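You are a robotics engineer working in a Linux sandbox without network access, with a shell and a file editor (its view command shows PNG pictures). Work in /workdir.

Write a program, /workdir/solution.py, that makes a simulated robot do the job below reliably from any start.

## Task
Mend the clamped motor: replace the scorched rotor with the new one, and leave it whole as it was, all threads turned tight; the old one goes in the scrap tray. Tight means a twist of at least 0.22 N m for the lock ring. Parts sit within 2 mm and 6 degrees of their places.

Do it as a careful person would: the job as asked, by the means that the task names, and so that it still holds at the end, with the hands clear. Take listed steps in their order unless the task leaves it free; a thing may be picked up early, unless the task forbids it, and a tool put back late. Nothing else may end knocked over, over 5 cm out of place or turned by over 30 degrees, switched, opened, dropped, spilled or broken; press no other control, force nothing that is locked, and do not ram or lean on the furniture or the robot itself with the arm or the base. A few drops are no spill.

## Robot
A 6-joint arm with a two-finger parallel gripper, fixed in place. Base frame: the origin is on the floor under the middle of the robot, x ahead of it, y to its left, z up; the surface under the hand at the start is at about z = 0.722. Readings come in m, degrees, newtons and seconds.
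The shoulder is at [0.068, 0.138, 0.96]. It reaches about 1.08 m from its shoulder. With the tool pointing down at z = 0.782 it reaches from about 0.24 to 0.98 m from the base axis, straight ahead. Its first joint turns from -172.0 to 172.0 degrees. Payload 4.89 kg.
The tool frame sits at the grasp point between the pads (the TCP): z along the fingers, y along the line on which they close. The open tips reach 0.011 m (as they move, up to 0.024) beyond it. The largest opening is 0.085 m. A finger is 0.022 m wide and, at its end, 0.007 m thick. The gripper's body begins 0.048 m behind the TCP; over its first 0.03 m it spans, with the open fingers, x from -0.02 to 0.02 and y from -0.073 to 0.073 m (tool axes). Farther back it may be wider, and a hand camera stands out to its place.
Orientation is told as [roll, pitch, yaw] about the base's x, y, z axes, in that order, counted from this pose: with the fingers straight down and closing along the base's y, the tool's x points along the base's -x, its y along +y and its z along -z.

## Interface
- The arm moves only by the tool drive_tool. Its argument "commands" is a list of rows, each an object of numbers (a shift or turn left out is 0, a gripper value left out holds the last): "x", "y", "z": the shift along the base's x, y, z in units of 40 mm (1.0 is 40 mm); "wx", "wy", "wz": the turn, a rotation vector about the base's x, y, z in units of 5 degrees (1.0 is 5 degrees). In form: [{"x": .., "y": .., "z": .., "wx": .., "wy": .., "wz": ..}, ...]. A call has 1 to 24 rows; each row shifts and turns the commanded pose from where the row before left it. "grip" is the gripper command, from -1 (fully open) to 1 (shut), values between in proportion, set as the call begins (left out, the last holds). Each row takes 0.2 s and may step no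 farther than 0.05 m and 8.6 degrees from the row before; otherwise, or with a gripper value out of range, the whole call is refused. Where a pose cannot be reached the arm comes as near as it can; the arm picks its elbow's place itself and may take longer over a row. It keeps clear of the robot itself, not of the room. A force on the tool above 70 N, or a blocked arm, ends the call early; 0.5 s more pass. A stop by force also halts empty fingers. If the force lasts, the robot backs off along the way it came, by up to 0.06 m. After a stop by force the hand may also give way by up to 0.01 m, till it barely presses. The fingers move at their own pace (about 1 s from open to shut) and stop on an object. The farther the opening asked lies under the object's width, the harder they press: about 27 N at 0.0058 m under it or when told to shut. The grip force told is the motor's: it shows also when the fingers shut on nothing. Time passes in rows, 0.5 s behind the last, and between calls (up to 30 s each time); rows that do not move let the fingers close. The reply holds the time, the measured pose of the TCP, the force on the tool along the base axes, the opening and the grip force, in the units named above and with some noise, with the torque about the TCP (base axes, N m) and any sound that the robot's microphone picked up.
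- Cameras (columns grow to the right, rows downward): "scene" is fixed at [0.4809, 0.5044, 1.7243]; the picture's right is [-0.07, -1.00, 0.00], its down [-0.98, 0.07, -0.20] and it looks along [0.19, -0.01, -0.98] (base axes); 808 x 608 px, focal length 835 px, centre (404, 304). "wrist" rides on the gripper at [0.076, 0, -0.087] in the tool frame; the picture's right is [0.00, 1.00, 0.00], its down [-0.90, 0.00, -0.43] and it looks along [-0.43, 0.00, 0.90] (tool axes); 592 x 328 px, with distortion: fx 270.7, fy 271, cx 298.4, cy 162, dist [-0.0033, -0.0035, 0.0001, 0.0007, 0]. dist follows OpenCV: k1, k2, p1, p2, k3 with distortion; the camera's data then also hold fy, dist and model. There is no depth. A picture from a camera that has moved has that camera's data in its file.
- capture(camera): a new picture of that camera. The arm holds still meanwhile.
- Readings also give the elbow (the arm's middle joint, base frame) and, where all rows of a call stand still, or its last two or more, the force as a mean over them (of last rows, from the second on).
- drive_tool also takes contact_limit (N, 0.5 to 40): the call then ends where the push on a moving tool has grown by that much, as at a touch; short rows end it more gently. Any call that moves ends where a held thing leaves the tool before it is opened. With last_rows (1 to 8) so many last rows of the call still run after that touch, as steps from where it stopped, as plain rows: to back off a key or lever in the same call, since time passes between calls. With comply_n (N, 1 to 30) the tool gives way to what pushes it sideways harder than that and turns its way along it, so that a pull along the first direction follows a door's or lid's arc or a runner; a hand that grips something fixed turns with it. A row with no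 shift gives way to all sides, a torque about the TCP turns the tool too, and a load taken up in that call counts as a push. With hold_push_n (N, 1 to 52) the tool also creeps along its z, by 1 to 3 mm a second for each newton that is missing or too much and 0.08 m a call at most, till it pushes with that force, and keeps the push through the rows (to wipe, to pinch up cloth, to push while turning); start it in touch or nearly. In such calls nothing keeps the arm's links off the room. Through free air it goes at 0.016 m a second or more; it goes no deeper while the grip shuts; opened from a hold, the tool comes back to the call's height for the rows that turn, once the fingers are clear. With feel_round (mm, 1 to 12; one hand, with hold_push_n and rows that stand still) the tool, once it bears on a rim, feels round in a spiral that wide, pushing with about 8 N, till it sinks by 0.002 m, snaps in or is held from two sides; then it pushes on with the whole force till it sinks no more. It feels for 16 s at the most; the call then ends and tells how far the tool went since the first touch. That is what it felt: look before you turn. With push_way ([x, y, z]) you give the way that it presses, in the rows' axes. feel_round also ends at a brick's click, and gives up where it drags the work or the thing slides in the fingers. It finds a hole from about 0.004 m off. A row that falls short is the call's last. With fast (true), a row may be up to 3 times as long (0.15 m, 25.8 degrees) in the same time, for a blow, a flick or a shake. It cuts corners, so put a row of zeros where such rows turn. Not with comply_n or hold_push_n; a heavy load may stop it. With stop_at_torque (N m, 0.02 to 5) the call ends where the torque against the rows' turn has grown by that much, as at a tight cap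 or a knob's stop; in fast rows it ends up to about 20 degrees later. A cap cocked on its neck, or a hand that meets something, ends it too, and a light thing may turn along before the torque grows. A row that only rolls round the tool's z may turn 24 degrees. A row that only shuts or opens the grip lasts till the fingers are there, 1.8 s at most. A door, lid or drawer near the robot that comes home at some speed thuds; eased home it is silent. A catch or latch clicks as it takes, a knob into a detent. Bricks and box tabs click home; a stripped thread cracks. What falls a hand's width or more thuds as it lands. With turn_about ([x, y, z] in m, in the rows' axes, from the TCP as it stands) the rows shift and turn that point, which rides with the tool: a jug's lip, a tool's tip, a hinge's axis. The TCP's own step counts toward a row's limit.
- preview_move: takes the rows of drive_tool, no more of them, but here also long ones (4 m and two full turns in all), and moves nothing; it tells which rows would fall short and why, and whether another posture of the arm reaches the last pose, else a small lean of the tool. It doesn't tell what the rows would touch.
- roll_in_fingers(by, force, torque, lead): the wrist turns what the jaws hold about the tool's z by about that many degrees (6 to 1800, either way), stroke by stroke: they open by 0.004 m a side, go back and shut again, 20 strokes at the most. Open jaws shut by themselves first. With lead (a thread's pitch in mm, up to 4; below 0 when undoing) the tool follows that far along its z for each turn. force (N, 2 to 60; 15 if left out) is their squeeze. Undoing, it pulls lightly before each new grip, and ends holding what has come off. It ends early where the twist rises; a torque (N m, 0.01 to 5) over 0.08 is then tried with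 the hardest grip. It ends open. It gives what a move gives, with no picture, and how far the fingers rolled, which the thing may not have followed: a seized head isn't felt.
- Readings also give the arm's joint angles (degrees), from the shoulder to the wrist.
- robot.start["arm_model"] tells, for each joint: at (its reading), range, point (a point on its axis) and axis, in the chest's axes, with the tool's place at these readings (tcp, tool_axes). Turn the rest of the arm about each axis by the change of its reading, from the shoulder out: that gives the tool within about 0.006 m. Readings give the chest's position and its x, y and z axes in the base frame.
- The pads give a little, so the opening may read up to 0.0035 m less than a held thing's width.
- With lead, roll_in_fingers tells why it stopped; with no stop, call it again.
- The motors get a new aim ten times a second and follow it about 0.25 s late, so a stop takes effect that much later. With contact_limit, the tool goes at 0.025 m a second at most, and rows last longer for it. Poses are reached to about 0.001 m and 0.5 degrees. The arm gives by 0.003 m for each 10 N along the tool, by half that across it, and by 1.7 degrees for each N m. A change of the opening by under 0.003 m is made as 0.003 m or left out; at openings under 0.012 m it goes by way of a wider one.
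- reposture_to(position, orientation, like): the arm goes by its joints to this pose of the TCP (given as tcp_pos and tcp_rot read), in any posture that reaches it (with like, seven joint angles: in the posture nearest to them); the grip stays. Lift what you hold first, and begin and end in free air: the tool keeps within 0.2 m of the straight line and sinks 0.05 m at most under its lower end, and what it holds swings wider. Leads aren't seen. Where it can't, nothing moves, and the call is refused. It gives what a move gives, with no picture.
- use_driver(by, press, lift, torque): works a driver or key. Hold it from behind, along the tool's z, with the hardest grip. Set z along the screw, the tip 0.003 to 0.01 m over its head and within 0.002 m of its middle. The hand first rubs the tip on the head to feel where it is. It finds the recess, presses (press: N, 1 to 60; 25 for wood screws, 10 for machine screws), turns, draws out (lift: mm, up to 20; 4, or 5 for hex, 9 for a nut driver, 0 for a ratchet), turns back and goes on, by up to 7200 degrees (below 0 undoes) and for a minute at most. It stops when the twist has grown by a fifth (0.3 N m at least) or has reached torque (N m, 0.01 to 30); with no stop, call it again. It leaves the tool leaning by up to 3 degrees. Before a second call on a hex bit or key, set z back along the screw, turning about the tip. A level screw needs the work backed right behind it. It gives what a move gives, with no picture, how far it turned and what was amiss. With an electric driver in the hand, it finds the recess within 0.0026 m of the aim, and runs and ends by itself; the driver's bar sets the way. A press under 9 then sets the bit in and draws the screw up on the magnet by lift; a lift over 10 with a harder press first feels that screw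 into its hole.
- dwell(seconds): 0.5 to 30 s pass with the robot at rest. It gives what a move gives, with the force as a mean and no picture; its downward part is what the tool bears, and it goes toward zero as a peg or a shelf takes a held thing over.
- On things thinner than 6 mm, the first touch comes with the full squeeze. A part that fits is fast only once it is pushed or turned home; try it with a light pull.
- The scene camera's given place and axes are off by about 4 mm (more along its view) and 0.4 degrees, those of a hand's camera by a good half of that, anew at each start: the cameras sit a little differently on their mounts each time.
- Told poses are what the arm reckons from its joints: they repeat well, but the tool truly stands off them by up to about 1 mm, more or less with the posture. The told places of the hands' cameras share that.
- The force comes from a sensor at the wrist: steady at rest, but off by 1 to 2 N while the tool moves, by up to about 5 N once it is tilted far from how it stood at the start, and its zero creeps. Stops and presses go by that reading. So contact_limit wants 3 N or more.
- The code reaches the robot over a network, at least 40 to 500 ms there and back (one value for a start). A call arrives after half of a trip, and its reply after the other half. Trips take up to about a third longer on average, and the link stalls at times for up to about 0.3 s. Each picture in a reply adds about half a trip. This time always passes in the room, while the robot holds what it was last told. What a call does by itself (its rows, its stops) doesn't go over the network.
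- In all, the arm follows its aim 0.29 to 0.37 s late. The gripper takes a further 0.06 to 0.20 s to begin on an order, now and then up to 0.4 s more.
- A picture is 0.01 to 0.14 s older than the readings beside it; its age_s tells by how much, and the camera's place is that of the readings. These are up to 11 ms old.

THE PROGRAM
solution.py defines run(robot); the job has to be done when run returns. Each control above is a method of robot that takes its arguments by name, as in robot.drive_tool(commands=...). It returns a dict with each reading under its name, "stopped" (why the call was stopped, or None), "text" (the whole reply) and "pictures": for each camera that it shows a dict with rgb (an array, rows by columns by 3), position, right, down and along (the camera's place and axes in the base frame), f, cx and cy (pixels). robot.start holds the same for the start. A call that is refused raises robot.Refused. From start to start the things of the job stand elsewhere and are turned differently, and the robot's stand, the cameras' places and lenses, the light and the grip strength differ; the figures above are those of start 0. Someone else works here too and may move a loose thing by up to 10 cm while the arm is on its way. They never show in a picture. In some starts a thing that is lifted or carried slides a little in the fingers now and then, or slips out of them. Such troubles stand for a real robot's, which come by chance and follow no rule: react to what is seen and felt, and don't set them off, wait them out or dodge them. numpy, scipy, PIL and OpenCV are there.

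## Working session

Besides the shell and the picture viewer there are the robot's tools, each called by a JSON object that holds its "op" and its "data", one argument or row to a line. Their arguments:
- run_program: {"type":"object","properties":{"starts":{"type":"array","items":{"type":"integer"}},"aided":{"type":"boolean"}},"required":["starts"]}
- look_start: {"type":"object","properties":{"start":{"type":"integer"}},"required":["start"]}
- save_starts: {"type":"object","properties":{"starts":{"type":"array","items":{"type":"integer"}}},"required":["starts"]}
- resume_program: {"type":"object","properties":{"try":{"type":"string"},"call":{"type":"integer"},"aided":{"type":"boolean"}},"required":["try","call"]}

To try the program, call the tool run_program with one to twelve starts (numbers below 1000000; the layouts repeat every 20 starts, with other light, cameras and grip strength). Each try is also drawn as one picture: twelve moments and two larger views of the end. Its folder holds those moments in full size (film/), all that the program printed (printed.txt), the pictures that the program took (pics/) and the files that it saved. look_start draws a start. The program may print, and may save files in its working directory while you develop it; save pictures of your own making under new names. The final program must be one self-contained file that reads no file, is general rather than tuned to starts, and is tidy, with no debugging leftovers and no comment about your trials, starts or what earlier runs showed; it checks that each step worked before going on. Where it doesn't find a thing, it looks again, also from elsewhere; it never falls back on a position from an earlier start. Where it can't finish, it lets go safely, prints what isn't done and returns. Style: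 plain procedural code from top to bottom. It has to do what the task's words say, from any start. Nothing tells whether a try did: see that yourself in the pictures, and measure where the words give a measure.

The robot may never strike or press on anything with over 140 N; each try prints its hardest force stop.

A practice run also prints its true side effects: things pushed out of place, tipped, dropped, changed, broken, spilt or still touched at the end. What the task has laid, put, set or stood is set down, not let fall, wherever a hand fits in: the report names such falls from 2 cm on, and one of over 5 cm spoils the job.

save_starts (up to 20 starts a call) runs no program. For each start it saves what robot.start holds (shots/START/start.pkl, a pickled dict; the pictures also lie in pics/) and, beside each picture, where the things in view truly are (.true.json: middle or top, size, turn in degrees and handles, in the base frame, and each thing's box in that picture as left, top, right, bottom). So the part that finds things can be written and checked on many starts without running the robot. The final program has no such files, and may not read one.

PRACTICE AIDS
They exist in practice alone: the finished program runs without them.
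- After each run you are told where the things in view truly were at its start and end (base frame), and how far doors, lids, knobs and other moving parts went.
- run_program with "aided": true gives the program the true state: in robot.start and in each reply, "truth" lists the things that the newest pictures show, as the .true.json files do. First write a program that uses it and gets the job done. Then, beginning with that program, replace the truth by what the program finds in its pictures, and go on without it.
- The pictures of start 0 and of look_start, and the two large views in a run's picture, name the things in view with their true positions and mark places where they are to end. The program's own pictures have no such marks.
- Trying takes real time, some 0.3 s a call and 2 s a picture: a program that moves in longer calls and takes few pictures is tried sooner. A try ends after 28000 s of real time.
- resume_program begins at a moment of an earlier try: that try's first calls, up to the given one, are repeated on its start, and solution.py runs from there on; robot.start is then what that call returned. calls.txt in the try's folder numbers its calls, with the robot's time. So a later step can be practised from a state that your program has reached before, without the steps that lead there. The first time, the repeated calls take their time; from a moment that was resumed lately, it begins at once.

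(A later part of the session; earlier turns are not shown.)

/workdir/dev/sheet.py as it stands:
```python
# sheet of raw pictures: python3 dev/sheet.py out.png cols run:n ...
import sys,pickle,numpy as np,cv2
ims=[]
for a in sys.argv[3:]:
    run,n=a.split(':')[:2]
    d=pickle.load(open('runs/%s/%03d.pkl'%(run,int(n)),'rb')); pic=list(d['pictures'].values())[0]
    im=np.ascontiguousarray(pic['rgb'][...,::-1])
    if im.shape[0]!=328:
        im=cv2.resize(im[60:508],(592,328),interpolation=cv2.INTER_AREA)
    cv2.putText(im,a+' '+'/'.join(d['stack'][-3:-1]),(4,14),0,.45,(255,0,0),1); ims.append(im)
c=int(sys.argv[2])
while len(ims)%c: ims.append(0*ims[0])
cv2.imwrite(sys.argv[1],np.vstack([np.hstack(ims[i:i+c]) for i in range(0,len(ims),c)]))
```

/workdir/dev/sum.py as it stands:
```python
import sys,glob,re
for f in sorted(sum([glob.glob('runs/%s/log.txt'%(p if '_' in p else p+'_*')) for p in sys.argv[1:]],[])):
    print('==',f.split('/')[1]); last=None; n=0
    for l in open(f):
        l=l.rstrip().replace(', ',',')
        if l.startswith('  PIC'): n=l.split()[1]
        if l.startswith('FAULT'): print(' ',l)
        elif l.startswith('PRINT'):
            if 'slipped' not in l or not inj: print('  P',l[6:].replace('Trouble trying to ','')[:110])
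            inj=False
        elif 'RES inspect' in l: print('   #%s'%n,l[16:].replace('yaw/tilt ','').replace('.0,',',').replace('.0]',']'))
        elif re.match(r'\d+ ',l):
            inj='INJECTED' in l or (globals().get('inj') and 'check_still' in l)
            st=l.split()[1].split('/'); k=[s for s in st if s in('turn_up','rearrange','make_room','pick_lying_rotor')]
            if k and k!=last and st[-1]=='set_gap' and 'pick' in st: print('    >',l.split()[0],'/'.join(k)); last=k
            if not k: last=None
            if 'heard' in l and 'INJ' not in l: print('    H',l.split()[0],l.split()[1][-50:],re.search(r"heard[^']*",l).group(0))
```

{"op": "run_program", "data": {
  "starts": [0,1,2,3,4,5,6,7,8,9],
  "aided": true
}}

```text
start 0: the program ran to its end; ended at 716 s after 315 calls; force stops 0; side effects: none; picture: runs/024_start0/film.png
truly, at the start (base frame, m): new rotor middle [0.765, 0.315, 0.778], turned -90.0 degrees; end bell middle [0.685, 0.45, 0.812], turned -90.0 degrees; lock ring middle [0.685, 0.45, 0.799], turned -90.0 degrees; scorched rotor middle [0.685, 0.45, 0.784], turned -90.0 degrees; scrap tray top [0.729, 0.626, 0.726], turned -105.0 degrees; small red bearing middle [0.63, 0.075, 0.726], turned -90.0 degrees; spur retainer middle [0.66, 0.133, 0.729], turned -90.0 degrees; small red bearing middle [0.63, 0.017, 0.726], turned -90.0 degrees; large blue bearing middle [0.69, 0.075, 0.726], turned -90.0 degrees; large blue bearing middle [0.69, 0.017, 0.726], turned -90.0 degrees; gearbox cover middle [0.77, 0.085, 0.737], turned -90.0 degrees
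truly, at the end (base frame, m): new rotor middle [0.685, 0.45, 0.784], turned -90.0 degrees; end bell middle [0.685, 0.45, 0.812], turned -90.0 degrees; lock ring middle [0.685, 0.45, 0.799], turned 25.0 degrees; scorched rotor middle [0.713, 0.631, 0.741], turned 77.0 degrees; scrap tray top [0.729, 0.626, 0.726], turned -105.0 degrees; scrap tray middle [0.729, 0.626, 0.734], turned -105.0 degrees; motor leaflet middle [0.965, 0.498, 0.855], turned -97.0 degrees; spur retainer middle [0.66, 0.133, 0.729], turned -90.0 degrees; gearbox cover middle [0.77, 0.085, 0.737], turned -90.0 degrees; large blue bearing middle [0.69, 0.075, 0.726], turned -90.0 degrees; small red bearing middle [0.63, 0.075, 0.726], turned -90.0 degrees
The motor is mended.

start 1: the program ran to its end; ended at 1068 s after 576 calls; force stops 0; side effects: none; picture: runs/024_start1/film.png
truly, at the start (base frame, m): new rotor middle [0.715, 0.115, 0.778], turned -90.0 degrees; end bell middle [0.635, 0.25, 0.812], turned -90.0 degrees; lock ring middle [0.635, 0.25, 0.799], turned -90.0 degrees; scorched rotor middle [0.635, 0.25, 0.784], turned -90.0 degrees; scrap tray top [0.743, 0.224, 0.726], turned -14.0 degrees; spur retainer middle [0.61, -0.067, 0.729], turned -90.0 degrees; small red bearing middle [0.58, -0.125, 0.726], turned -90.0 degrees; scrap tray middle [0.743, 0.224, 0.734], turned -14.0 degrees; large blue bearing middle [0.64, -0.125, 0.726], turned -90.0 degrees; gearbox cover middle [0.72, -0.115, 0.737], turned -90.0 degrees; small red bearing middle [0.58, -0.183, 0.726], turned -90.0 degrees; large blue bearing middle [0.64, -0.183, 0.726], turned -90.0 degrees
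truly, at the end (base frame, m): new rotor middle [0.635, 0.25, 0.784], turned -90.0 degrees; end bell middle [0.635, 0.25, 0.812], turned -90.0 degrees; lock ring middle [0.635, 0.25, 0.799], turned -117.0 degrees; scorched rotor middle [0.747, 0.238, 0.736], turned -12.0 degrees; scrap tray top [0.743, 0.224, 0.726], turned -14.0 degrees; scrap tray middle [0.743, 0.224, 0.734], turned -14.0 degrees; motor leaflet middle [0.948, 0.347, 0.855], turned -96.0 degrees; spur retainer middle [0.61, -0.067, 0.729], turned -90.0 degrees; gearbox cover middle [0.72, -0.115, 0.737], turned -90.0 degrees; large blue bearing middle [0.64, -0.125, 0.726], turned -90.0 degrees; small red bearing middle [0.58, -0.125, 0.726], turned -90.0 degrees
The motor is mended.

start 2: the program ran to its end; ended at 680 s after 326 calls; force stops 0; side effects: none; picture: runs/024_start2/film.png
truly, at the start (base frame, m): new rotor middle [0.715, 0.115, 0.778], turned -90.0 degrees; end bell middle [0.635, 0.25, 0.812], turned -90.0 degrees; lock ring middle [0.635, 0.25, 0.799], turned -90.0 degrees; scorched rotor middle [0.635, 0.25, 0.784], turned -90.0 degrees; scrap tray top [0.68, 0.382, 0.726], turned -109.0 degrees
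truly, at the end (base frame, m): new rotor middle [0.635, 0.25, 0.784], turned -90.0 degrees; end bell middle [0.635, 0.25, 0.812], turned -90.0 degrees; lock ring middle [0.635, 0.25, 0.799], turned -103.0 degrees; scorched rotor middle [0.676, 0.384, 0.736], turned -110.0 degrees; scrap tray top [0.68, 0.382, 0.726], turned -109.0 degrees; scrap tray middle [0.68, 0.382, 0.734], turned -109.0 degrees; motor leaflet middle [0.926, 0.216, 0.855], turned -91.0 degrees; spur retainer middle [0.61, -0.067, 0.729], turned -90.0 degrees; gearbox cover middle [0.72, -0.115, 0.737], turned -90.0 degrees; large blue bearing middle [0.64, -0.125, 0.726], turned -90.0 degrees
The motor is mended.

start 3: the program ran to its end; ended at 901 s after 457 calls; force stops 0; side effects: none; picture: runs/024_start3/film.png
truly, at the start (base frame, m): new rotor middle [0.765, 0.215, 0.778], turned -90.0 degrees; end bell middle [0.685, 0.35, 0.812], turned -90.0 degrees; lock ring middle [0.685, 0.35, 0.799], turned -90.0 degrees; scorched rotor middle [0.685, 0.35, 0.784], turned -90.0 degrees; scrap tray top [0.737, 0.515, 0.726], turned -81.0 degrees; microfibre cloth middle [0.037, 0.823, 0.853], its own corners [[-0.056, 0.713, 0.853], [0.14, 0.728, 0.853], [0.126, 0.926, 0.856], [-0.07, 0.911, 0.853]], 100% lying open
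truly, at the end (base frame, m): new rotor middle [0.685, 0.35, 0.784], turned -90.0 degrees; end bell middle [0.685, 0.35, 0.812], turned -90.0 degrees; lock ring middle [0.685, 0.35, 0.799], turned -123.0 degrees; scorched rotor middle [0.721, 0.511, 0.741], turned -107.0 degrees; scrap tray top [0.737, 0.516, 0.726], turned -81.0 degrees; scrap tray middle [0.737, 0.516, 0.734], turned -81.0 degrees; motor leaflet middle [0.995, 0.381, 0.855], turned -96.0 degrees; spur retainer middle [0.66, 0.033, 0.729], turned -90.0 degrees; gearbox cover middle [0.77, -0.015, 0.737], turned -90.0 degrees; large blue bearing middle [0.69, -0.025, 0.726], turned -90.0 degrees; small red bearing middle [0.63, -0.025, 0.726], turned -90.0 degrees
The motor is mended.

start 4: the program ran to its end; ended at 422 s after 237 calls; force stops 0; side effects: none; picture: runs/024_start4/film.png
truly, at the start (base frame, m): new rotor middle [0.765, 0.215, 0.778], turned -90.0 degrees; end bell middle [0.685, 0.35, 0.812], turned -90.0 degrees; lock ring middle [0.685, 0.35, 0.799], turned -90.0 degrees; scorched rotor middle [0.685, 0.35, 0.784], turned -90.0 degrees; scrap tray top [0.736, 0.538, 0.726], turned -115.0 degrees
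truly, at the end (base frame, m): new rotor middle [0.765, 0.215, 0.778], turned -90.0 degrees; rotor spacer middle [0.573, 0.413, 0.726], turned -90.0 degrees; sensor ring middle [0.572, 0.275, 0.726], turned -90.0 degrees; end bell middle [0.497, 0.338, 0.734], turned -90.0 degrees; lock ring middle [0.572, 0.35, 0.729], turned -90.0 degrees; scorched rotor middle [0.731, 0.564, 0.741], turned 51.0 degrees; scrap tray top [0.748, 0.554, 0.726], turned -120.0 degrees; scrap tray middle [0.748, 0.554, 0.734], turned -120.0 degrees; motor leaflet middle [0.965, 0.416, 0.855], turned -82.0 degrees
Not done: lay the old rotor in the tray; put in the new roto

start 5: the program ran to its end; ended at 682 s after 585 calls; force stops 0; side effects: none; picture: runs/024_start5/film.png
truly, at the start (base frame, m): new rotor middle [0.815, 0.215, 0.778], turned -90.0 degrees; end bell middle [0.735, 0.35, 0.812], turned -90.0 degrees; lock ring middle [0.735, 0.35, 0.799], turned -90.0 degrees; scorched rotor middle [0.735, 0.35, 0.784], turned -90.0 degrees; scrap tray top [0.677, 0.473, 0.726], turned -80.0 degrees
truly, at the end (base frame, m): rotor spacer middle [0.573, 0.389, 0.726], turned -90.0 degrees; sensor ring middle [0.541, 0.303, 0.726], turned -86.0 degrees; end bell middle [0.623, 0.275, 0.734], turned -90.0 degrees; lock ring middle [0.589, 0.331, 0.729], turned -92.0 degrees; scorched rotor middle [0.665, 0.474, 0.736], turned -81.0 degrees; scrap tray top [0.677, 0.476, 0.726], turned -81.0 degrees; scrap tray middle [0.677, 0.476, 0.734], turned -81.0 degrees
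Not done: put in the new rotor; put in the spacer; put in th

start 6: the program ran to its end; ended at 739 s after 339 calls; force stops 0; side effects: none; picture: runs/024_start6/film.png
truly, at the start (base frame, m): new rotor middle [0.765, 0.215, 0.778], turned -90.0 degrees; end bell middle [0.685, 0.35, 0.812], turned -90.0 degrees; lock ring middle [0.685, 0.35, 0.799], turned -90.0 degrees; scrap tray top [0.746, 0.504, 0.726], turned -99.0 degrees; microfibre cloth middle [0.037, 0.823, 0.853], its own corners [[-0.056, 0.713, 0.853], [0.14, 0.728, 0.853], [0.126, 0.926, 0.856], [-0.07, 0.911, 0.853]], 100% lying open
truly, at the end (base frame, m): new rotor middle [0.685, 0.35, 0.784], turned 165.0 degrees; end bell middle [0.685, 0.35, 0.812], turned -90.0 degrees; lock ring middle [0.685, 0.35, 0.799], turned 25.0 degrees; scorched rotor middle [0.741, 0.503, 0.736], turned 82.0 degrees; scrap tray top [0.747, 0.505, 0.726], turned -99.0 degrees; scrap tray middle [0.747, 0.505, 0.734], turned -99.0 degrees; motor leaflet middle [0.978, 0.254, 0.855], turned -81.0 degrees; spur retainer middle [0.66, 0.033, 0.729], turned -90.0 degrees; gearbox cover middle [0.77, -0.015, 0.737], turned -90.0 degrees; large blue bearing middle [0.69, -0.025, 0.726], turned -90.0 degrees; small red bearing middle [0.63, -0.025, 0.726], turned -90.0 degrees
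The motor is mended.

start 7: the program ran to its end; ended at 726 s after 528 calls; force stops 0; side effects: mo bell on the floor; picture: runs/024_start7/film.png
truly, at the start (base frame, m): new rotor middle [0.715, 0.265, 0.778], turned -90.0 degrees; end bell middle [0.635, 0.4, 0.812], turned -90.0 degrees; lock ring middle [0.635, 0.4, 0.799], turned -90.0 degrees; scorched rotor middle [0.635, 0.4, 0.784], turned -90.0 degrees; scrap tray top [0.676, 0.575, 0.726], turned -93.0 degrees; spur retainer middle [0.61, 0.083, 0.729], turned -90.0 degrees; small red bearing middle [0.58, 0.025, 0.726], turned -90.0 degrees; large blue bearing middle [0.64, 0.025, 0.726], turned -90.0 degrees; gearbox cover middle [0.72, 0.035, 0.737], turned -90.0 degrees; small red bearing middle [0.58, -0.033, 0.726], turned -90.0 degrees; large blue bearing middle [0.64, -0.033, 0.726], turned -90.0 degrees
truly, at the end (base frame, m): new rotor middle [0.715, 0.265, 0.778], turned -90.0 degrees; rotor spacer middle [0.635, 0.4, 0.814], turned -90.0 degrees; sensor ring middle [0.635, 0.4, 0.804], turned -90.0 degrees; lock ring middle [0.524, 0.4, 0.729], turned -90.0 degrees; scorched rotor middle [0.635, 0.4, 0.784], turned -90.0 degrees; scrap tray top [0.676, 0.575, 0.726], turned -93.0 degrees; scrap tray middle [0.676, 0.575, 0.734], turned -93.0 degrees; motor leaflet middle [0.928, 0.434, 0.855], turned -79.0 degrees
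Not done: take off the end bell; take off the sensor ring; t

start 8: the program ran to its end; ended at 730 s after 377 calls; force stops 0; side effects: none; picture: runs/024_start8/film.png
truly, at the start (base frame, m): new rotor middle [0.715, 0.265, 0.778], turned -90.0 degrees; end bell middle [0.635, 0.4, 0.812], turned -90.0 degrees; lock ring middle [0.635, 0.4, 0.799], turned -90.0 degrees; scorched rotor middle [0.635, 0.4, 0.784], turned -90.0 degrees; scrap tray top [0.699, 0.522, 0.726], turned -114.0 degrees
truly, at the end (base frame, m): new rotor middle [0.635, 0.4, 0.784], turned 76.0 degrees; end bell middle [0.635, 0.4, 0.812], turned -87.0 degrees; lock ring middle [0.635, 0.4, 0.799], turned -122.0 degrees; scorched rotor middle [0.701, 0.528, 0.736], turned 66.0 degrees; scrap tray top [0.699, 0.522, 0.726], turned -114.0 degrees; scrap tray middle [0.699, 0.522, 0.734], turned -114.0 degrees; motor leaflet middle [0.927, 0.361, 0.855], turned -100.0 degrees; spur retainer middle [0.61, 0.083, 0.729], turned -90.0 degrees; gearbox cover middle [0.72, 0.035, 0.737], turned -90.0 degrees; large blue bearing middle [0.64, 0.025, 0.726], turned -90.0 degrees; small red bearing middle [0.58, 0.025, 0.726], turned -90.0 degrees
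The motor is mended.

start 9: the program ran to its end; ended at 681 s after 332 calls; force stops 0; side effects: none; picture: runs/024_start9/film.png
truly, at the start (base frame, m): new rotor middle [0.815, 0.165, 0.778], turned -90.0 degrees; end bell middle [0.735, 0.3, 0.812], turned -90.0 degrees; lock ring middle [0.735, 0.3, 0.799], turned -90.0 degrees; scrap tray top [0.898, 0.194, 0.726], turned -180.0 degrees
truly, at the end (base frame, m): new rotor middle [0.735, 0.3, 0.784], turned -90.0 degrees; end bell middle [0.735, 0.3, 0.812], turned -90.0 degrees; lock ring middle [0.735, 0.3, 0.799], turned -103.0 degrees; scorched rotor middle [0.901, 0.182, 0.736], turned -3.0 degrees; scrap tray top [0.902, 0.193, 0.726], turned -179.0 degrees; scrap tray middle [0.902, 0.193, 0.734], turned -179.0 degrees; motor leaflet middle [1.061, 0.29, 0.855], turned -92.0 degrees; spur retainer middle [0.71, -0.017, 0.729], turned -90.0 degrees; gearbox cover middle [0.82, -0.065, 0.737], turned -90.0 degrees; large blue bearing middle [0.74, -0.075, 0.726], turned -90.0 degrees
The motor is mended.
```

```bash
cd /workdir; python3 dev/sum.py 024 | cut -c1-150
```

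```text
== 024_start0
  FAULT lock ring take_off row 17 of 20 tumble False [0.685,0.4503,0.879]
   #14 lock ring [0.6843,0.45,0.7992] [0,0] edge 1.37 col 0.77 true [([0.685,0.45,0.802],0)]
  FAULT spacer take_off row 4 of 8 tumble False [0.5213,0.413,0.8872]
   #28 spacer [0.5358,0.4048,0.726] [0,0] edge 1.73 col 1.00 true [([0.536,0.405,0.726],180)]
  FAULT old rotor scrap row 18 of 24 tumble False [0.6354,0.5854,0.9371]
   #33 old rotor [0.6345,0.6009,0.7318] [104,90] edge 1.38 col 0.84 true [([0.635,0.601,0.732],90)]
    > 177 rearrange
   #36 old rotor [0.4702,0.4685,0.7318] [90,90] edge 1.51 col 0.91 true [([0.471,0.468,0.732],90)]
    > 202 pick_lying_rotor
  P The motor is mended.
== 024_start1
  FAULT spacer take_off row 7 of 8 tumble True [0.472,0.213,0.8221]
   #24 spacer [0.4499,0.2137,0.726] [180,0] edge 1.73 col 1.00 true [([0.45,0.214,0.726],0)]
  P lay the old rotor in the tray: the arm did not get there (None).
   #29 old rotor [0.4142,0.282,0.7318] [88,90] edge 1.57 col 0.91 true [([0.415,0.282,0.732],90)]
    > 150 pick_lying_rotor
  FAULT new rotor put_on row 6 of 7 tumble False [0.6347,0.2497,0.9258]
   #35 new rotor [0.6345,0.25,0.784] [0,0] edge 1.49 col 0.99 true [([0.635,0.25,0.784],0)]
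  FAULT spacer put_on row 4 of 11 tumble True [0.4499,0.2143,0.8873]
   #41 spacer [0.5541,0.268,0.7288] [-165,90] edge 1.77 col 0.99 true [([0.554,0.268,0.729],90)]
    > 229 turn_up/rearrange
   #45 ('spacer',) None at [0.635,0.25,0.814] true []
   #48 ('spacer',) None at [0.448,0.212,0.729] true [([0.447,0.212,0.729],90)]
   #51 ('spacer',) None at [0.477,0.293,0.729] true [([0.447,0.212,0.729],90)]
   #55 ('spacer',) None at [0.711,0.32,0.729] true []
   #61 ('spacer',) None at [0.588,-0.176,0.729] true []
   #63 ('spacer',) None at [0.746,-0.054,0.729] true []
   #66 ('spacer',) None at [0.755,0.298,0.729] true []
  P put in the spacer: the spacer was not found.
   #69 ('spacer',) None at [0.635,0.25,0.814] true []
   #72 ('spacer',) None at [0.449,0.212,0.729] true [([0.447,0.212,0.729],90)]
   #75 ('spacer',) None at [0.477,0.293,0.729] true [([0.447,0.212,0.729],90)]
   #78 ('spacer',) None at [0.664,0.188,0.729] true []
   #82 ('spacer',) None at [0.777,0.305,0.729] true []
  P put in the spacer: the spacer was not found.
   #89 ('spacer',) None at [0.635,0.25,0.814] true []
   #92 spacer [0.4467,0.2123,0.7288] [-91,90] edge 1.36 col 0.96 true [([0.447,0.212,0.729],90)]
    > 447 turn_up
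   #96 spacer [0.4351,0.1637,0.726] [0,0] edge 1.76 col 0.99 true [([0.435,0.164,0.726],180)]
   #112 lock ring [0.4471,0.2913,0.7295] [0,0] edge 1.74 col 0.92 true [([0.447,0.291,0.729],0)]
  P The motor is mended.
== 024_start2
  FAULT lock ring take_off row 6 of 7 tumble True [0.5225,0.2494,0.82]
   #15 lock ring [0.5613,0.2505,0.7295] [0,0] edge 1.65 col 0.89 true [([0.561,0.249,0.729],0)]
  FAULT old rotor scrap row 21 of 24 tumble False [0.5786,0.3929,0.9369]
   #31 old rotor [0.5767,0.3187,0.7318] [-143,90] edge 1.37 col 0.95 true [([0.577,0.318,0.732],90)]
    > 163 rearrange
   #34 old rotor [0.4222,0.2675,0.7318] [90,90] edge 1.39 col 0.90 true [([0.423,0.267,0.732],90)]
    > 189 pick_lying_rotor
  FAULT new rotor put_on row 8 of 23 tumble False [0.7135,0.1151,0.8561]
   #40 new rotor [0.7142,0.115,0.778] [0,0] edge 1.28 col 0.95 true [([0.715,0.115,0.778],0)]
  P The motor is mended.
== 024_start3
  FAULT lock ring take_off row 7 of 8 tumble False [0.5721,0.3499,0.7865]
   #16 lock ring [0.5722,0.3469,0.7295] [0,0] edge 1.68 col 0.95 true [([0.572,0.347,0.729],0)]
    > 70 rearrange
  P take off the lock ring: the fingers did not get the lock ring.
   #20 lock ring [0.6081,0.3927,0.7295] [0,0] edge 1.69 col 0.94 true [([0.608,0.393,0.729],0)]
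  FAULT sensor ring take_off row 1 of 7 tumble False [0.6001,0.4058,0.8859]
   #31 sensor ring [0.6181,0.3619,0.7265] [0,180] edge 1.52 col 0.90 true [([0.619,0.362,0.726],180)]
    > 152 turn_up/rearrange
   #35 sensor ring [0.535,0.4403,0.7265] [0,180] edge 1.72 col 0.94 true [([0.535,0.44,0.726],180)]
    > 176 turn_up
   #39 sensor ring [0.5335,0.4367,0.7377] [-90,90] edge 1.73 col 0.85 true [([0.534,0.437,0.738],90)]
    > 204 turn_up
   #43 sensor ring [0.5354,0.4385,0.7265] [0,0] edge 1.70 col 0.91 true [([0.536,0.439,0.726],0)]
  P lay the old rotor in the tray: the old rotor slipped.
   #52 old rotor [0.6845,0.35,0.784] [0,0] edge 1.64 col 0.98 true [([0.685,0.35,0.784],0)]
  FAULT old rotor scrap row 18 of 24 tumble False [0.6397,0.4425,0.937]
   #56 old rotor [0.6655,0.4574,0.7318] [102,90] edge 1.49 col 0.81 true [([0.666,0.458,0.732],90)]
    > 319 rearrange
   #59 old rotor [0.4722,0.3676,0.7318] [90,90] edge 1.51 col 0.91 true [([0.473,0.367,0.732],90)]
    > 344 pick_lying_rotor
  P The motor is mended.
== 024_start4
  FAULT sensor ring take_off row 15 of 19 tumble False [0.6854,0.3496,0.8758]
   #20 sensor ring [0.685,0.3499,0.8045] [0,0] edge 1.58 col 0.65 true [([0.685,0.349,0.804],0)]
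    H 144 scrap/travel/move heard: thud,thud
  P lay the old rotor in the tray: the old rotor slipped.
   #30 old rotor [0.6553,0.4573,0.7318] [54,90] edge 1.74 col 0.94 true [([0.655,0.457,0.732],90)]
    > 161 rearrange
   #33 old rotor [0.5352,0.4799,0.7318] [89,90] edge 1.62 col 0.95 true [([0.535,0.48,0.732],90)]
    > 187 pick_lying_rotor
  P lay the old rotor in the tray: the old rotor was not seen in the tray.
  P lay the old rotor in the tray: the arm did not get there (None).
  P lay the old rotor in the tray: the arm did not get there (None).
  P lay the old rotor in the tray: the arm did not get there (None).
  P lay the old rotor in the tray: the arm did not get there (None).
  P lay the old rotor in the tray: the arm did not get there (None).
  P lay the old rotor in the tray: the arm did not get there (None).
  P Trouble taking the hand away: the arm did not get there (None).
  P Not done: lay the old rotor in the tray; put in the new rotor; put in the spacer; put in the sensor ring; put 
== 024_start5
  FAULT old rotor scrap row 3 of 24 tumble False [0.7087,0.3601,0.937]
   #25 ('old rotor',) None at [0.735,0.35,0.804] true [([0.654,0.399,0.741],75)]
   #28 old rotor [0.6545,0.4004,0.7411] [119,73] edge 1.54 col 0.90 true [([0.654,0.399,0.741],75)]
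    > 141 rearrange
   #31 old rotor [0.5732,0.1678,0.7318] [89,90] edge 1.27 col 0.90 true [([0.573,0.167,0.732],90)]
    > 166 pick_lying_rotor
  FAULT new rotor put_on row 3 of 7 tumble False [0.7513,0.3229,0.9373]
   #37 ('new rotor',) None at [0.735,0.35,0.804] true [([0.47,-0.168,0.732],90)]
   #40 ('new rotor',) None at [0.816,0.215,0.798] true [([0.47,-0.168,0.732],90)]
  P put in the new rotor: the new rotor was not found.
   #50 ('new rotor',) None at [0.735,0.35,0.804] true [([0.47,-0.168,0.732],90)]
   #53 ('new rotor',) None at [0.816,0.215,0.798] true [([0.47,-0.168,0.732],90)]
  P put in the new rotor: the new rotor was not found.
   #63 ('new rotor',) None at [0.735,0.35,0.804] true [([0.47,-0.168,0.732],90)]
   #66 ('new rotor',) None at [0.816,0.215,0.798] true [([0.47,-0.168,0.732],90)]
  P put in the new rotor: the new rotor was not found.
   #76 ('new rotor',) None at [0.735,0.35,0.804] true [([0.47,-0.168,0.732],90)]
   #79 ('new rotor',) None at [0.816,0.215,0.798] true [([0.47,-0.168,0.732],90)]
  P put in the new rotor: the new rotor was not found.
   #89 ('new rotor',) None at [0.735,0.35,0.804] true [([0.47,-0.168,0.732],90)]
   #92 ('new rotor',) None at [0.816,0.215,0.798] true [([0.47,-0.168,0.732],90)]
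  P put in the new rotor: the new rotor was not found.
   #102 ('new rotor',) None at [0.735,0.35,0.804] true [([0.47,-0.168,0.732],90)]
   #105 ('new rotor',) None at [0.816,0.215,0.798] true [([0.47,-0.168,0.732],90)]
  P put in the new rotor: the new rotor was not found.
   #115 ('new rotor',) None at [0.735,0.35,0.804] true [([0.47,-0.168,0.732],90)]
   #118 ('new rotor',) None at [0.816,0.215,0.798] true [([0.47,-0.168,0.732],90)]
  P put in the new rotor: the new rotor was not found.
  P Not done: put in the new rotor; put in the spacer; put in the sensor ring; put in the end bell; screw the lock
== 024_start6
  FAULT lock ring take_off row 19 of 20 tumble False [0.6858,0.3496,0.8825]
   #14 lock ring [0.685,0.35,0.7992] [0,0] edge 1.41 col 0.79 true [([0.685,0.35,0.802],0)]
  FAULT sensor ring take_off row 4 of 7 tumble True [0.5725,0.4242,0.8868]
   #25 sensor ring [0.7091,0.4308,0.7265] [0,0] edge 1.48 col 0.90 true [([0.709,0.431,0.726],0)]
  FAULT new rotor put_on row 3 of 7 tumble False [0.6999,0.3228,0.9371]
   #38 ('new rotor',) None at [0.685,0.35,0.804] true [([0.641,0.21,0.732],90)]
   #41 new rotor [0.6411,0.2103,0.7318] [142,90] edge 1.15 col 0.66 true [([0.641,0.21,0.732],90)]
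    > 220 rearrange
   #44 new rotor [0.4734,0.3685,0.7318] [89,90] edge 1.14 col 0.65 true [([0.473,0.368,0.732],90)]
    > 245 pick_lying_rotor
  P The motor is mended.
== 024_start7
  FAULT end bell take_off row 5 of 8 tumble True [0.5237,0.3117,0.8872]
   #18 ('end bell',) None at [0.636,0.399,0.812] true [([-0.048,0.293,0.02],97)]
   #21 ('end bell',) None at [0.657,0.375,0.775] true [([-0.048,0.293,0.02],97)]
   #28 ('end bell',) None at [0.663,0.401,0.748] true [([-0.048,0.293,0.02],97)]
  P take off the end bell: the end bell was not found.
   #34 ('end bell',) None at [0.636,0.399,0.812] true [([-0.048,0.293,0.02],97)]
   #37 ('end bell',) None at [0.659,0.377,0.775] true [([-0.048,0.293,0.02],97)]
   #44 ('end bell',) None at [0.663,0.399,0.748] true [([-0.048,0.293,0.02],97)]
  P take off the end bell: the end bell was not found.
   #50 ('end bell',) None at [0.636,0.399,0.812] true [([-0.048,0.293,0.02],97)]
   #53 ('end bell',) None at [0.658,0.375,0.775] true [([-0.048,0.293,0.02],97)]
   #60 ('end bell',) None at [0.663,0.402,0.748] true [([-0.048,0.293,0.02],97)]
  P take off the end bell: the end bell was not found.
   #66 ('end bell',) None at [0.636,0.399,0.812] true [([-0.048,0.293,0.02],97)]
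   #69 ('end bell',) None at [0.657,0.374,0.775] true [([-0.048,0.293,0.02],97)]
   #76 ('end bell',) None at [0.662,0.399,0.748] true [([-0.048,0.293,0.02],97)]
  P take off the end bell: the end bell was not found.
   #82 ('end bell',) None at [0.636,0.399,0.812] true [([-0.048,0.293,0.02],97)]
   #85 ('end bell',) None at [0.657,0.374,0.775] true [([-0.048,0.293,0.02],97)]
   #92 ('end bell',) None at [0.663,0.399,0.748] true [([-0.048,0.293,0.02],97)]
  P take off the end bell: the end bell was not found.
   #98 ('end bell',) None at [0.636,0.399,0.812] true [([-0.048,0.293,0.02],97)]
   #101 ('end bell',) None at [0.626,0.362,0.775] true [([-0.048,0.293,0.02],97)]
   #108 ('end bell',) None at [0.663,0.401,0.748] true [([-0.048,0.293,0.02],97)]
  P take off the end bell: the end bell was not found.
   #114 ('end bell',) None at [0.636,0.399,0.812] true [([-0.048,0.293,0.02],97)]
   #117 ('end bell',) None at [0.656,0.373,0.775] true [([-0.048,0.293,0.02],97)]
   #124 ('end bell',) None at [0.663,0.399,0.748] true [([-0.048,0.293,0.02],97)]
  P take off the end bell: the end bell was not found.
  P Not done: take off the end bell; take off the sensor ring; take off the spacer; lay the old rotor in the tray;
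== 024_start8
  FAULT end bell take_off row 7 of 8 tumble True [0.5225,0.4746,0.8237]
   #18 end bell [0.4894,0.4737,0.734] [0,0] edge 2.27 col 0.99 true [([0.489,0.474,0.734],0)]
  FAULT sensor ring take_off row 1 of 7 tumble False [0.5502,0.3433,0.8856]
   #24 sensor ring [0.4647,0.3267,0.7265] [0,180] edge 1.74 col 0.93 true [([0.464,0.327,0.726],180)]
    > 113 turn_up
   #28 sensor ring [0.4834,0.3106,0.7377] [-90,90] edge 1.77 col 0.81 true [([0.483,0.312,0.738],90)]
    > 141 turn_up
   #32 sensor ring [0.486,0.3117,0.7265] [0,0] edge 1.77 col 0.88 true [([0.486,0.312,0.726],0)]
  FAULT new rotor put_on row 2 of 7 tumble False [0.6836,0.3182,0.9363]
   #46 new rotor [0.7303,0.3156,0.7318] [25,90] edge 1.36 col 0.85 true [([0.729,0.316,0.732],90)]
    > 254 rearrange
   #49 new rotor [0.473,0.2147,0.7318] [89,90] edge 1.29 col 0.64 true [([0.472,0.215,0.732],90)]
    > 279 pick_lying_rotor
  P The motor is mended.
== 024_start9
  FAULT spacer take_off row 9 of 9 tumble False [0.5733,0.2626,0.7884]
   #24 spacer [0.5733,0.2039,0.726] [180,0] edge 1.72 col 1.00 true [([0.572,0.204,0.726],0)]
  FAULT old rotor scrap row 5 of 22 tumble False [0.7883,0.2155,0.9374]
   #29 old rotor [0.8072,0.2102,0.7318] [-24,90] edge 1.60 col 0.89 true [([0.806,0.21,0.732],90)]
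    > 149 rearrange
   #32 old rotor [0.5267,0.316,0.7318] [90,90] edge 1.46 col 0.90 true [([0.526,0.315,0.732],90)]
    > 176 pick_lying_rotor
  FAULT spacer put_on row 10 of 11 tumble False [0.7345,0.3004,0.8707]
   #42 spacer [0.7355,0.3001,0.814] [0,0] edge 1.40 col 0.93 true [([0.735,0.3,0.814],0)]
  P screw the lock ring tight: the lock ring has shifted in the fingers.
   #57 lock ring [0.6235,0.301,0.7295] [0,0] edge 1.66 col 0.91 true [([0.622,0.3,0.729],0)]
  P The motor is mended.
```

```bash
cd /workdir && cat dev/around.sh; grep -n "scrap" runs/024_start4/log.txt | cut -c1-200 | sed -n '28,75p'; grep -n "FIT tray_seen\|FIT scrap\|RES find\|PRE" runs/024_start4/log.txt | cut -c1-200 | head -30
```

```text
#!/bin/sh
# around.sh run pattern before after [nth]
n=$(grep -n "$2" runs/$1/log.txt | sed -n "${5:-1}p" | cut -d: -f1)
sed -n "$((n-$3)),$((n+$4))p" runs/$1/log.txt | sed 's/take_off/TO/; s/stopped in row [0-9]*: the force on the tool changed.*/TOUCH/; s/, /,/g' | cut -c1-190
156:  PIC 31 wrist scrap/fetch/locate/search/hints/look
157:180 scrap/fetch/locate/search/inspect/travel/move t=357 [0.5355, 0.4995, 0.8416] [0.2, 0.2, 89.6] F [0.6, 0.6, -0.2] gap 0.0853  
158:  PIC 32 wrist scrap/fetch/locate/search/inspect/look
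159:184 scrap/fetch/locate/search/inspect/travel/move t=361 [0.5353, 0.4993, 0.8415] [-0.2, 0.0, 0.1] F [0.9, 0.2, -0.1] gap 0.0853  
160:  PIC 33 wrist scrap/fetch/locate/search/inspect/look
162:187 scrap/fetch/pick_lying_rotor/pick/set_gap t=372 [0.5353, 0.4993, 0.8416] [-0.2, -0.1, 0.1] F [0.5, 0.3, 0.2] gap 0.0295  
163:189 scrap/fetch/pick_lying_rotor/pick/travel/move t=377 [0.5351, 0.4933, 0.7832] [-0.4, 45.0, 89.0] F [1.2, 0.5, 0.2] gap 0.0295  
164:190 scrap/fetch/pick_lying_rotor/pick/feel_to/move t=380 [0.5352, 0.4933, 0.7489] [-0.4, 44.8, 89.0] F [1.6, 1.1, 0.0] gap 0.0295  
165:191 scrap/fetch/pick_lying_rotor/pick/set_gap t=382 [0.5352, 0.4933, 0.7488] [-0.4, 44.8, 89.0] F [1.7, 1.1, 0.1] gap 0.0192  
166:192 scrap/fetch/pick_lying_rotor/pick/lift/rise/move t=383 [0.5349, 0.4931, 0.7682] [-0.4, 44.8, 89.0] F [1.5, 1.3, -1.7] gap 0.0192  
167:195 scrap/travel/move t=387 [0.6691, 0.6018, 0.8847] [-0.3, 44.9, 149.8] F [-0.3, 1.9, -0.1] gap 0.0192  
168:  PIC 34 wrist scrap/tray_seen/look
170:198 scrap/move t=389 [0.7213, 0.5695, 0.8238] [-0.3, 44.9, 149.8] F [-0.3, 1.8, 0.0] gap 0.0192  
171:199 scrap/feel_to/move t=393 [0.7208, 0.57, 0.7625] [-0.3, 44.9, 149.8] F [-0.3, 1.1, -0.7] gap 0.0192 stopped in row 20: the force on the tool changed by as much as was ask 
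172:  PIC 35 wrist scrap/tray_seen/look
174:201 scrap/release/set_gap t=395 [0.721, 0.5702, 0.7631] [-0.3, 44.9, 149.8] F [-0.2, 1.4, 0.6] gap 0.0335  
175:202 scrap/release/rise/move t=396 [0.7208, 0.5701, 0.7989] [0.2, 45.1, 150.2] F [-0.5, 1.4, 0.6] gap 0.0335  
176:203 scrap/rise/move t=397 [0.7209, 0.57, 0.8381] [0.3, 45.1, 150.2] F [-0.1, 1.4, 0.8] gap 0.0335  
177:  PIC 36 wrist scrap/look
178:    FIT scrap old rotor edge 1.45 col 0.82 [0.7147, 0.5739, 0.736] tilt 90.0 err [0.7, 0.3, -5.0] ttilt 81
182:207 scrap/locate/search/set_gap t=402 [0.721, 0.57, 0.8871] [0.2, 45.1, 150.2] F [0.1, 1.9, 0.9] gap 0.0853  
185:210 scrap/locate/search/hints/travel/move t=404 [0.7122, 0.5693, 0.8998] [-0.2, 34.9, 116.3] F [0.4, 1.8, 0.4] gap 0.0853  
188:212 scrap/locate/search/set_gap t=406 [0.7119, 0.5693, 0.8996] [-0.1, 34.9, 116.4] F [1.1, 1.8, 0.4] gap 0.0853  
191:215 scrap/locate/search/hints/travel/move t=407 [0.711, 0.5684, 0.8994] [-0.3, 34.6, 115.6] F [0.9, 1.5, -0.2] gap 0.0853  
194:217 scrap/locate/search/set_gap t=409 [0.711, 0.5684, 0.8993] [-0.3, 34.6, 115.6] F [0.8, 1.6, 0.2] gap 0.0853  
197:220 scrap/locate/search/hints/travel/move t=410 [0.7102, 0.5671, 0.8992] [-0.1, 34.4, 115.0] F [0.5, 1.2, 0.3] gap 0.0853  
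200:222 scrap/locate/search/set_gap t=412 [0.7101, 0.567, 0.8993] [-0.1, 34.4, 114.9] F [0.8, 1.4, 0.3] gap 0.0853  
203:225 scrap/locate/search/hints/travel/move t=413 [0.7091, 0.5664, 0.8994] [-0.3, 34.0, 114.2] F [0.7, 1.1, 0.4] gap 0.0853  
206:227 scrap/locate/search/set_gap t=415 [0.7091, 0.5664, 0.8994] [-0.2, 34.0, 114.2] F [1.0, 1.3, 0.3] gap 0.0853  
209:230 scrap/locate/search/hints/travel/move t=416 [0.7081, 0.566, 0.8995] [-0.2, 33.7, 113.5] F [0.7, 1.0, -0.1] gap 0.0853  
212:232 scrap/locate/search/set_gap t=418 [0.708, 0.5658, 0.8998] [-0.2, 33.7, 113.5] F [0.7, 1.5, -0.1] gap 0.0853  
215:235 scrap/locate/search/hints/travel/move t=419 [0.7069, 0.5647, 0.9001] [-0.5, 33.4, 112.8] F [1.1, 1.2, 0.2] gap 0.0853  
4:    RES find motor [0.6752, 0.3438, 0.824] yaw/tilt [0.0, 0.0] edge 1.93 col 0.99 true [([0.685, 0.35, 0.812], 0)]
20:    RES find tray [0.7293, 0.528, 0.734] yaw/tilt [0.0, 0.0] edge 1.78 col 1.00 true [([0.736, 0.538, 0.734], 0)]
22:    RES find rotor top [0.7526, 0.2103, 0.778] yaw/tilt [0.0, 0.0] edge 1.36 col 0.96 true []
169:    FIT tray_seen tray edge 1.52 col 0.65 [0.7325, 0.563, 0.734] tilt 0.0 err [-15.5, 9.0, 0.0] ttilt 0
173:    FIT tray_seen tray edge 1.30 col 0.68 [0.7465, 0.5552, 0.734] tilt 0.0 err [-1.5, 1.2, 0.0] ttilt 0
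178:    FIT scrap old rotor edge 1.45 col 0.82 [0.7147, 0.5739, 0.736] tilt 90.0 err [0.7, 0.3, -5.0] ttilt 81
183:  PRE would fall short: row 2, 3, 4, 5, 6, 7 (row 2: joint 3 at its end (1 is at the shoulder); short by 0.004 m and
184:  PRE would fall short: row 2, 3, 4, 5, 6, 7 (row 2: joint 3 at its end (1 is at the shoulder); short by 0.004 m and
189:  PRE would fall short: row 1, 2, 3, 4, 5 (row 1: joint 3 at its end (1 is at the shoulder); short by 0.01 m and 23.
190:  PRE would fall short: row 1, 2, 3, 4, 5 (row 1: joint 3 at its end (1 is at the shoulder); short by 0.01 m and 23.
195:  PRE would fall short: row 1, 2, 3, 4, 5 (row 1: joint 3 at its end (1 is at the shoulder); short by 0.01 m and 23.
196:  PRE would fall short: row 1, 2, 3, 4, 5 (row 1: joint 3 at its end (1 is at the shoulder); short by 0.01 m and 23.
201:  PRE would fall short: row 1, 2, 3, 4, 5 (row 1: joint 3 at its end (1 is at the shoulder); short by 0.01 m and 23.
202:  PRE would fall short: row 1, 2, 3, 4, 5 (row 1: joint 3 at its end (1 is at the shoulder); short by 0.01 m and 23.
207:  PRE would fall short: row 1, 2, 3, 4, 5 (row 1: joint 3 at its end (1 is at the shoulder); short by 0.01 m and 23.
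208:  PRE would fall short: row 1, 2, 3, 4, 5 (row 1: joint 3 at its end (1 is at the shoulder); short by 0.01 m and 23.
213:  PRE would fall short: row 1, 2, 3, 4, 5 (row 1: joint 3 at its end (1 is at the shoulder); short by 0.009 m and 23
214:  PRE would fall short: row 1, 2, 3, 4, 5 (row 1: joint 3 at its end (1 is at the shoulder); short by 0.009 m and 23
```

```bash
cd /workdir && grep -n "PIC.*scrap" runs/024_start{0,3,4}/log.txt | cut -c1-120
```

```text
runs/024_start0/log.txt:136:  PIC 30 wrist scrap/locate/confirm/look
runs/024_start0/log.txt:150:  PIC 31 wrist scrap/locate/search/hints/look
runs/024_start0/log.txt:152:  PIC 32 wrist scrap/locate/search/inspect/look
runs/024_start0/log.txt:154:  PIC 33 wrist scrap/locate/search/inspect/look
runs/024_start0/log.txt:167:  PIC 34 wrist scrap/fetch/locate/search/hints/look
runs/024_start0/log.txt:169:  PIC 35 wrist scrap/fetch/locate/search/inspect/look
runs/024_start0/log.txt:171:  PIC 36 wrist scrap/fetch/locate/search/inspect/look
runs/024_start0/log.txt:179:  PIC 37 wrist scrap/tray_seen/look
runs/024_start0/log.txt:183:  PIC 38 wrist scrap/tray_seen/look
runs/024_start0/log.txt:188:  PIC 39 wrist scrap/look
runs/024_start3/log.txt:228:  PIC 50 wrist scrap/locate/confirm/look
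runs/024_start3/log.txt:240:  PIC 51 wrist scrap/locate/search/inspect/look
runs/024_start3/log.txt:242:  PIC 52 wrist scrap/locate/search/inspect/look
runs/024_start3/log.txt:246:  PIC 53 wrist scrap/locate/confirm/look
runs/024_start3/log.txt:260:  PIC 54 wrist scrap/locate/search/hints/look
runs/024_start3/log.txt:262:  PIC 55 wrist scrap/locate/search/inspect/look
runs/024_start3/log.txt:264:  PIC 56 wrist scrap/locate/search/inspect/look
runs/024_start3/log.txt:277:  PIC 57 wrist scrap/fetch/locate/search/hints/look
runs/024_start3/log.txt:279:  PIC 58 wrist scrap/fetch/locate/search/inspect/look
runs/024_start3/log.txt:281:  PIC 59 wrist scrap/fetch/locate/search/inspect/look
runs/024_start3/log.txt:289:  PIC 60 wrist scrap/tray_seen/look
runs/024_start3/log.txt:293:  PIC 61 wrist scrap/tray_seen/look
runs/024_start3/log.txt:298:  PIC 62 wrist scrap/look
runs/024_start4/log.txt:125:  PIC 27 wrist scrap/locate/confirm/look
runs/024_start4/log.txt:138:  PIC 28 wrist scrap/locate/search/hints/look
runs/024_start4/log.txt:140:  PIC 29 wrist scrap/locate/search/inspect/look
runs/024_start4/log.txt:142:  PIC 30 wrist scrap/locate/search/inspect/look
runs/024_start4/log.txt:156:  PIC 31 wrist scrap/fetch/locate/search/hints/look
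runs/024_start4/log.txt:158:  PIC 32 wrist scrap/fetch/locate/search/inspect/look
runs/024_start4/log.txt:160:  PIC 33 wrist scrap/fetch/locate/search/inspect/look
runs/024_start4/log.txt:168:  PIC 34 wrist scrap/tray_seen/look
runs/024_start4/log.txt:172:  PIC 35 wrist scrap/tray_seen/look
runs/024_start4/log.txt:177:  PIC 36 wrist scrap/look
```

```bash
cd /workdir && python3 dev/sheet.py a.png 2 024_start0:38 024_start0:39 024_start3:61 024_start3:62 024_start4:35 024_start4:36; sed -n 178,190p runs/024_start0/log.txt | cut -c1-190;  sed -n 288,300p runs/024_start3/log.txt | cut -c1-190; grep -n -B8 -A3 "did not get there" runs/024_start1/log.txt | cut -c1-200
```

```text
210 scrap/travel/move t=474 [0.6403, 0.6491, 0.8842] [-0.1, 45.0, 165.3] F [-1.1, 0.8, -0.3] gap 0.019  
  PIC 37 wrist scrap/tray_seen/look
    FIT tray_seen tray edge 1.44 col 0.65 [0.7122, 0.6304, 0.734] tilt 0.0 err [-16.8, 4.4, 0.0] ttilt 0
213 scrap/move t=476 [0.7001, 0.6344, 0.8235] [0.1, 45.0, 165.3] F [-0.9, 0.7, -0.5] gap 0.019  
214 scrap/feel_to/move t=481 [0.7001, 0.6343, 0.7572] [0.1, 45.0, 165.3] F [-0.1, 0.7, 0.3] gap 0.019 stopped in row 21: the force on the tool changed by as much as was ask 
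  PIC 38 wrist scrap/tray_seen/look
    FIT tray_seen tray edge 1.29 col 0.67 [0.7272, 0.6269, 0.734] tilt 0.0 err [-1.8, 0.9, 0.0] ttilt 0
216 scrap/release/set_gap t=483 [0.7001, 0.6343, 0.7572] [0.1, 45.0, 165.3] F [-0.1, 0.3, -0.1] gap 0.0326  
217 scrap/release/rise/move t=484 [0.7, 0.6344, 0.7923] [0.1, 45.0, 165.3] F [-1.0, 0.7, -0.4] gap 0.0326  
218 scrap/rise/move t=486 [0.6999, 0.6343, 0.8323] [0.0, 45.0, 165.3] F [-1.1, 0.6, 0.2] gap 0.0326  
  PIC 39 wrist scrap/look
    FIT scrap old rotor edge 1.44 col 0.76 [0.6932, 0.6359, 0.736] tilt 90.0 err [-1.0, -0.3, -5.0] ttilt 81
222 put_on/locate/confirm/travel/move t=492 [0.7571, 0.3528, 0.8871] [0.1, 5.3, 19.7] F [-1.0, 0.4, -0.9] gap 0.0326  
352 scrap/travel/move t=666 [0.6477, 0.5001, 0.8837] [0.0, 44.8, -170.4] F [-2.7, -1.8, 2.0] gap 0.0191  
  PIC 60 wrist scrap/tray_seen/look
    FIT tray_seen tray edge 1.38 col 0.64 [0.7203, 0.5103, 0.734] tilt 0.0 err [-16.7, -4.7, 0.0] ttilt 0
355 scrap/move t=668 [0.7088, 0.5077, 0.8238] [-0.1, 45.2, -167.6] F [-2.3, -2.1, 1.7] gap 0.0191  
356 scrap/feel_to/move t=673 [0.7089, 0.5079, 0.7573] [0.0, 45.3, -167.6] F [-2.1, -0.9, 4.0] gap 0.0191 stopped in row 22: the force on the tool changed by as much as was ask 
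  PIC 61 wrist scrap/tray_seen/look
    FIT tray_seen tray edge 1.24 col 0.68 [0.737, 0.5155, 0.734] tilt 0.0 err [-0.0, -0.5, 0.0] ttilt 0
358 scrap/release/set_gap t=674 [0.7089, 0.5079, 0.7573] [0.0, 45.3, -167.6] F [-2.3, -1.1, 3.0] gap 0.0328  
359 scrap/release/rise/move t=676 [0.7082, 0.5076, 0.7921] [0.0, 45.3, -167.6] F [-1.7, -1.4, 3.0] gap 0.0328  
360 scrap/rise/move t=677 [0.7085, 0.5078, 0.8321] [0.0, 45.2, -167.6] F [-2.7, -1.4, 3.7] gap 0.0328  
  PIC 62 wrist scrap/look
    FIT scrap old rotor edge 1.54 col 0.85 [0.7018, 0.5063, 0.736] tilt 90.0 err [-0.1, -0.6, -5.0] ttilt 81
364 put_on/locate/confirm/travel/move t=683 [0.7509, 0.2854, 0.8872] [0.2, 10.7, 46.2] F [0.6, -0.2, -0.2] gap 0.0328  
110-  PIC 26 wrist scrap/locate/confirm/look
111-    FIT confirm rotor top edge 1.74 col 1.00 [0.6346, 0.2502, 0.8035] tilt 0.0 err [-0.4, 0.2, 0.0] ttilt 0
112-123 scrap/fetch/pick/travel/move t=272 [0.6251, 0.2493, 0.8614] [0.1, -45.0, 0.1] F [-0.2, -1.2, 0.5] gap 0.0288  
113-124 scrap/fetch/pick/feel_to/move t=275 [0.6248, 0.2496, 0.8262] [0.1, -44.9, 0.2] F [-0.8, -1.7, 0.6] gap 0.0288  
114-125 scrap/fetch/pick/set_gap t=276 [0.6248, 0.2496, 0.826] [0.1, -44.9, 0.2] F [-0.6, -2.2, 0.6] gap 0.016  
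115-126 scrap/fetch/pick/lift/feel_to/move t=282 [0.6255, 0.25, 0.9113] [0.1, -44.8, 0.2] F [-0.3, -0.3, -1.7] gap 0.016  
116-  PRE would fall short: row 6, 7 (row 6: joint 3 at its end (1 is at the shoulder); short by 0.009 m and 5.0 degrees
117-129 scrap/travel/move t=286 [0.7593, 0.3378, 0.9361] [0.0, 40.1, 74.4] F [-1.0, -0.3, -2.5] gap 0.016  
118:PRINT Trouble trying to lay the old rotor in the tray: the arm did not get there (None).
119-132 let_go/set_down/travel/move t=290 [0.422, 0.3221, 0.7822] [0.1, 45.2, 90.1] F [-1.1, 0.8, -1.8] gap 0.016  
120-133 let_go/set_down/feel_to/move t=294 [0.4227, 0.3227, 0.7471] [-0.1, 45.0, 89.9] F [-2.0, 1.2, 0.2] gap 0.016 stopped in row 14: the force on the tool changed by as much as was ask 
121-134 let_go/set_down/release/set_gap t=295 [0.4227, 0.3227, 0.7471] [-0.1, 45.0, 89.9] F [-1.9, 1.1, -0.8] gap 0.0301  
```

View /workdir/a.png

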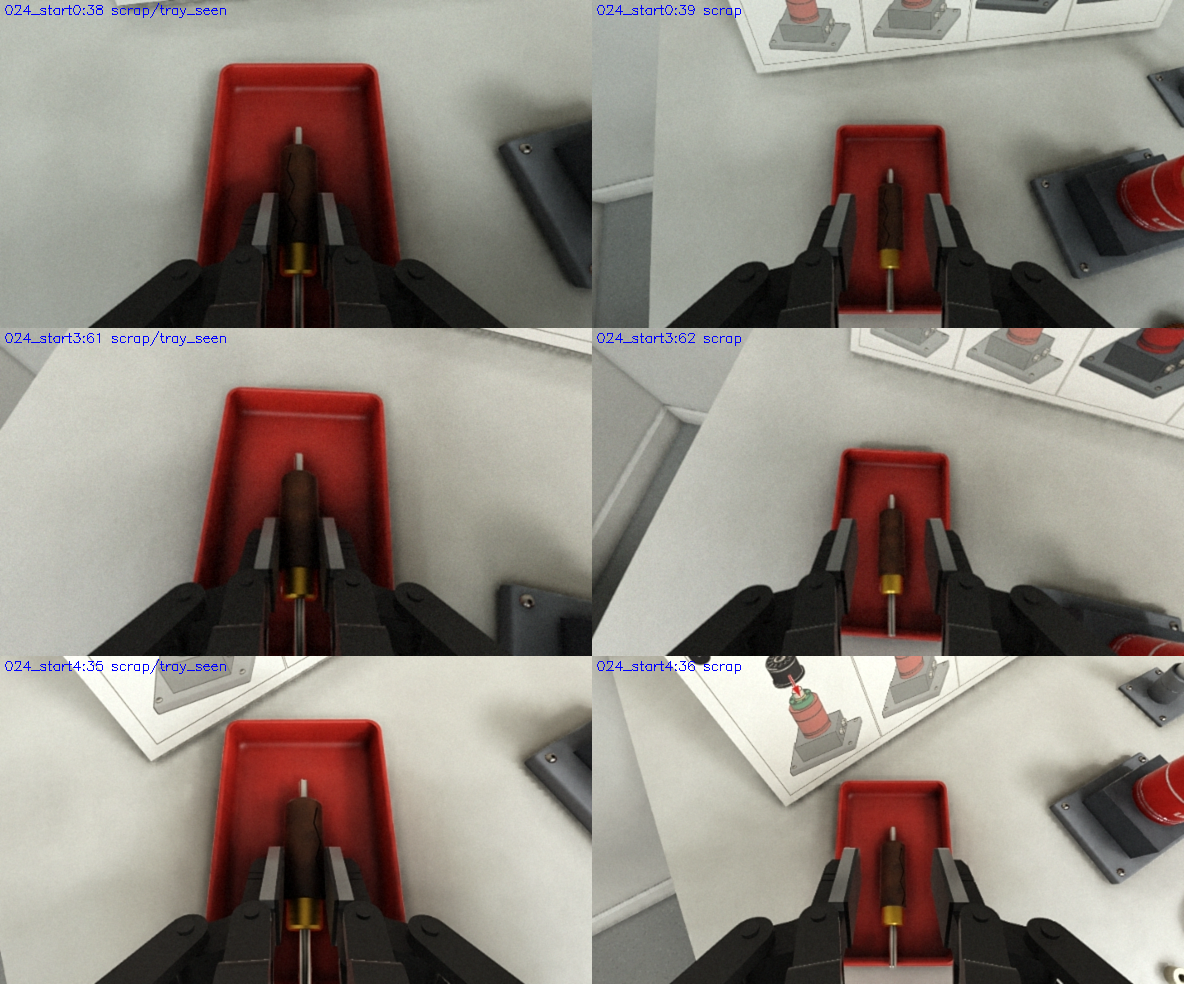

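```bash
cd /workdir && python3 dev/sheet.py a.png 2 024_start0:37 024_start3:60 024_start4:34 024_start2:35 024_start6:35 024_start8:43; grep -H "FIT tray_seen" runs/02[0-4]*/log.txt | sed 's/runs.//; s/.log.txt:    FIT tray_seen tray//' | awk '{print $1,$3,$5,$12,$13}' | paste - - - | column -t
```

```text
bash: column: command not found
```

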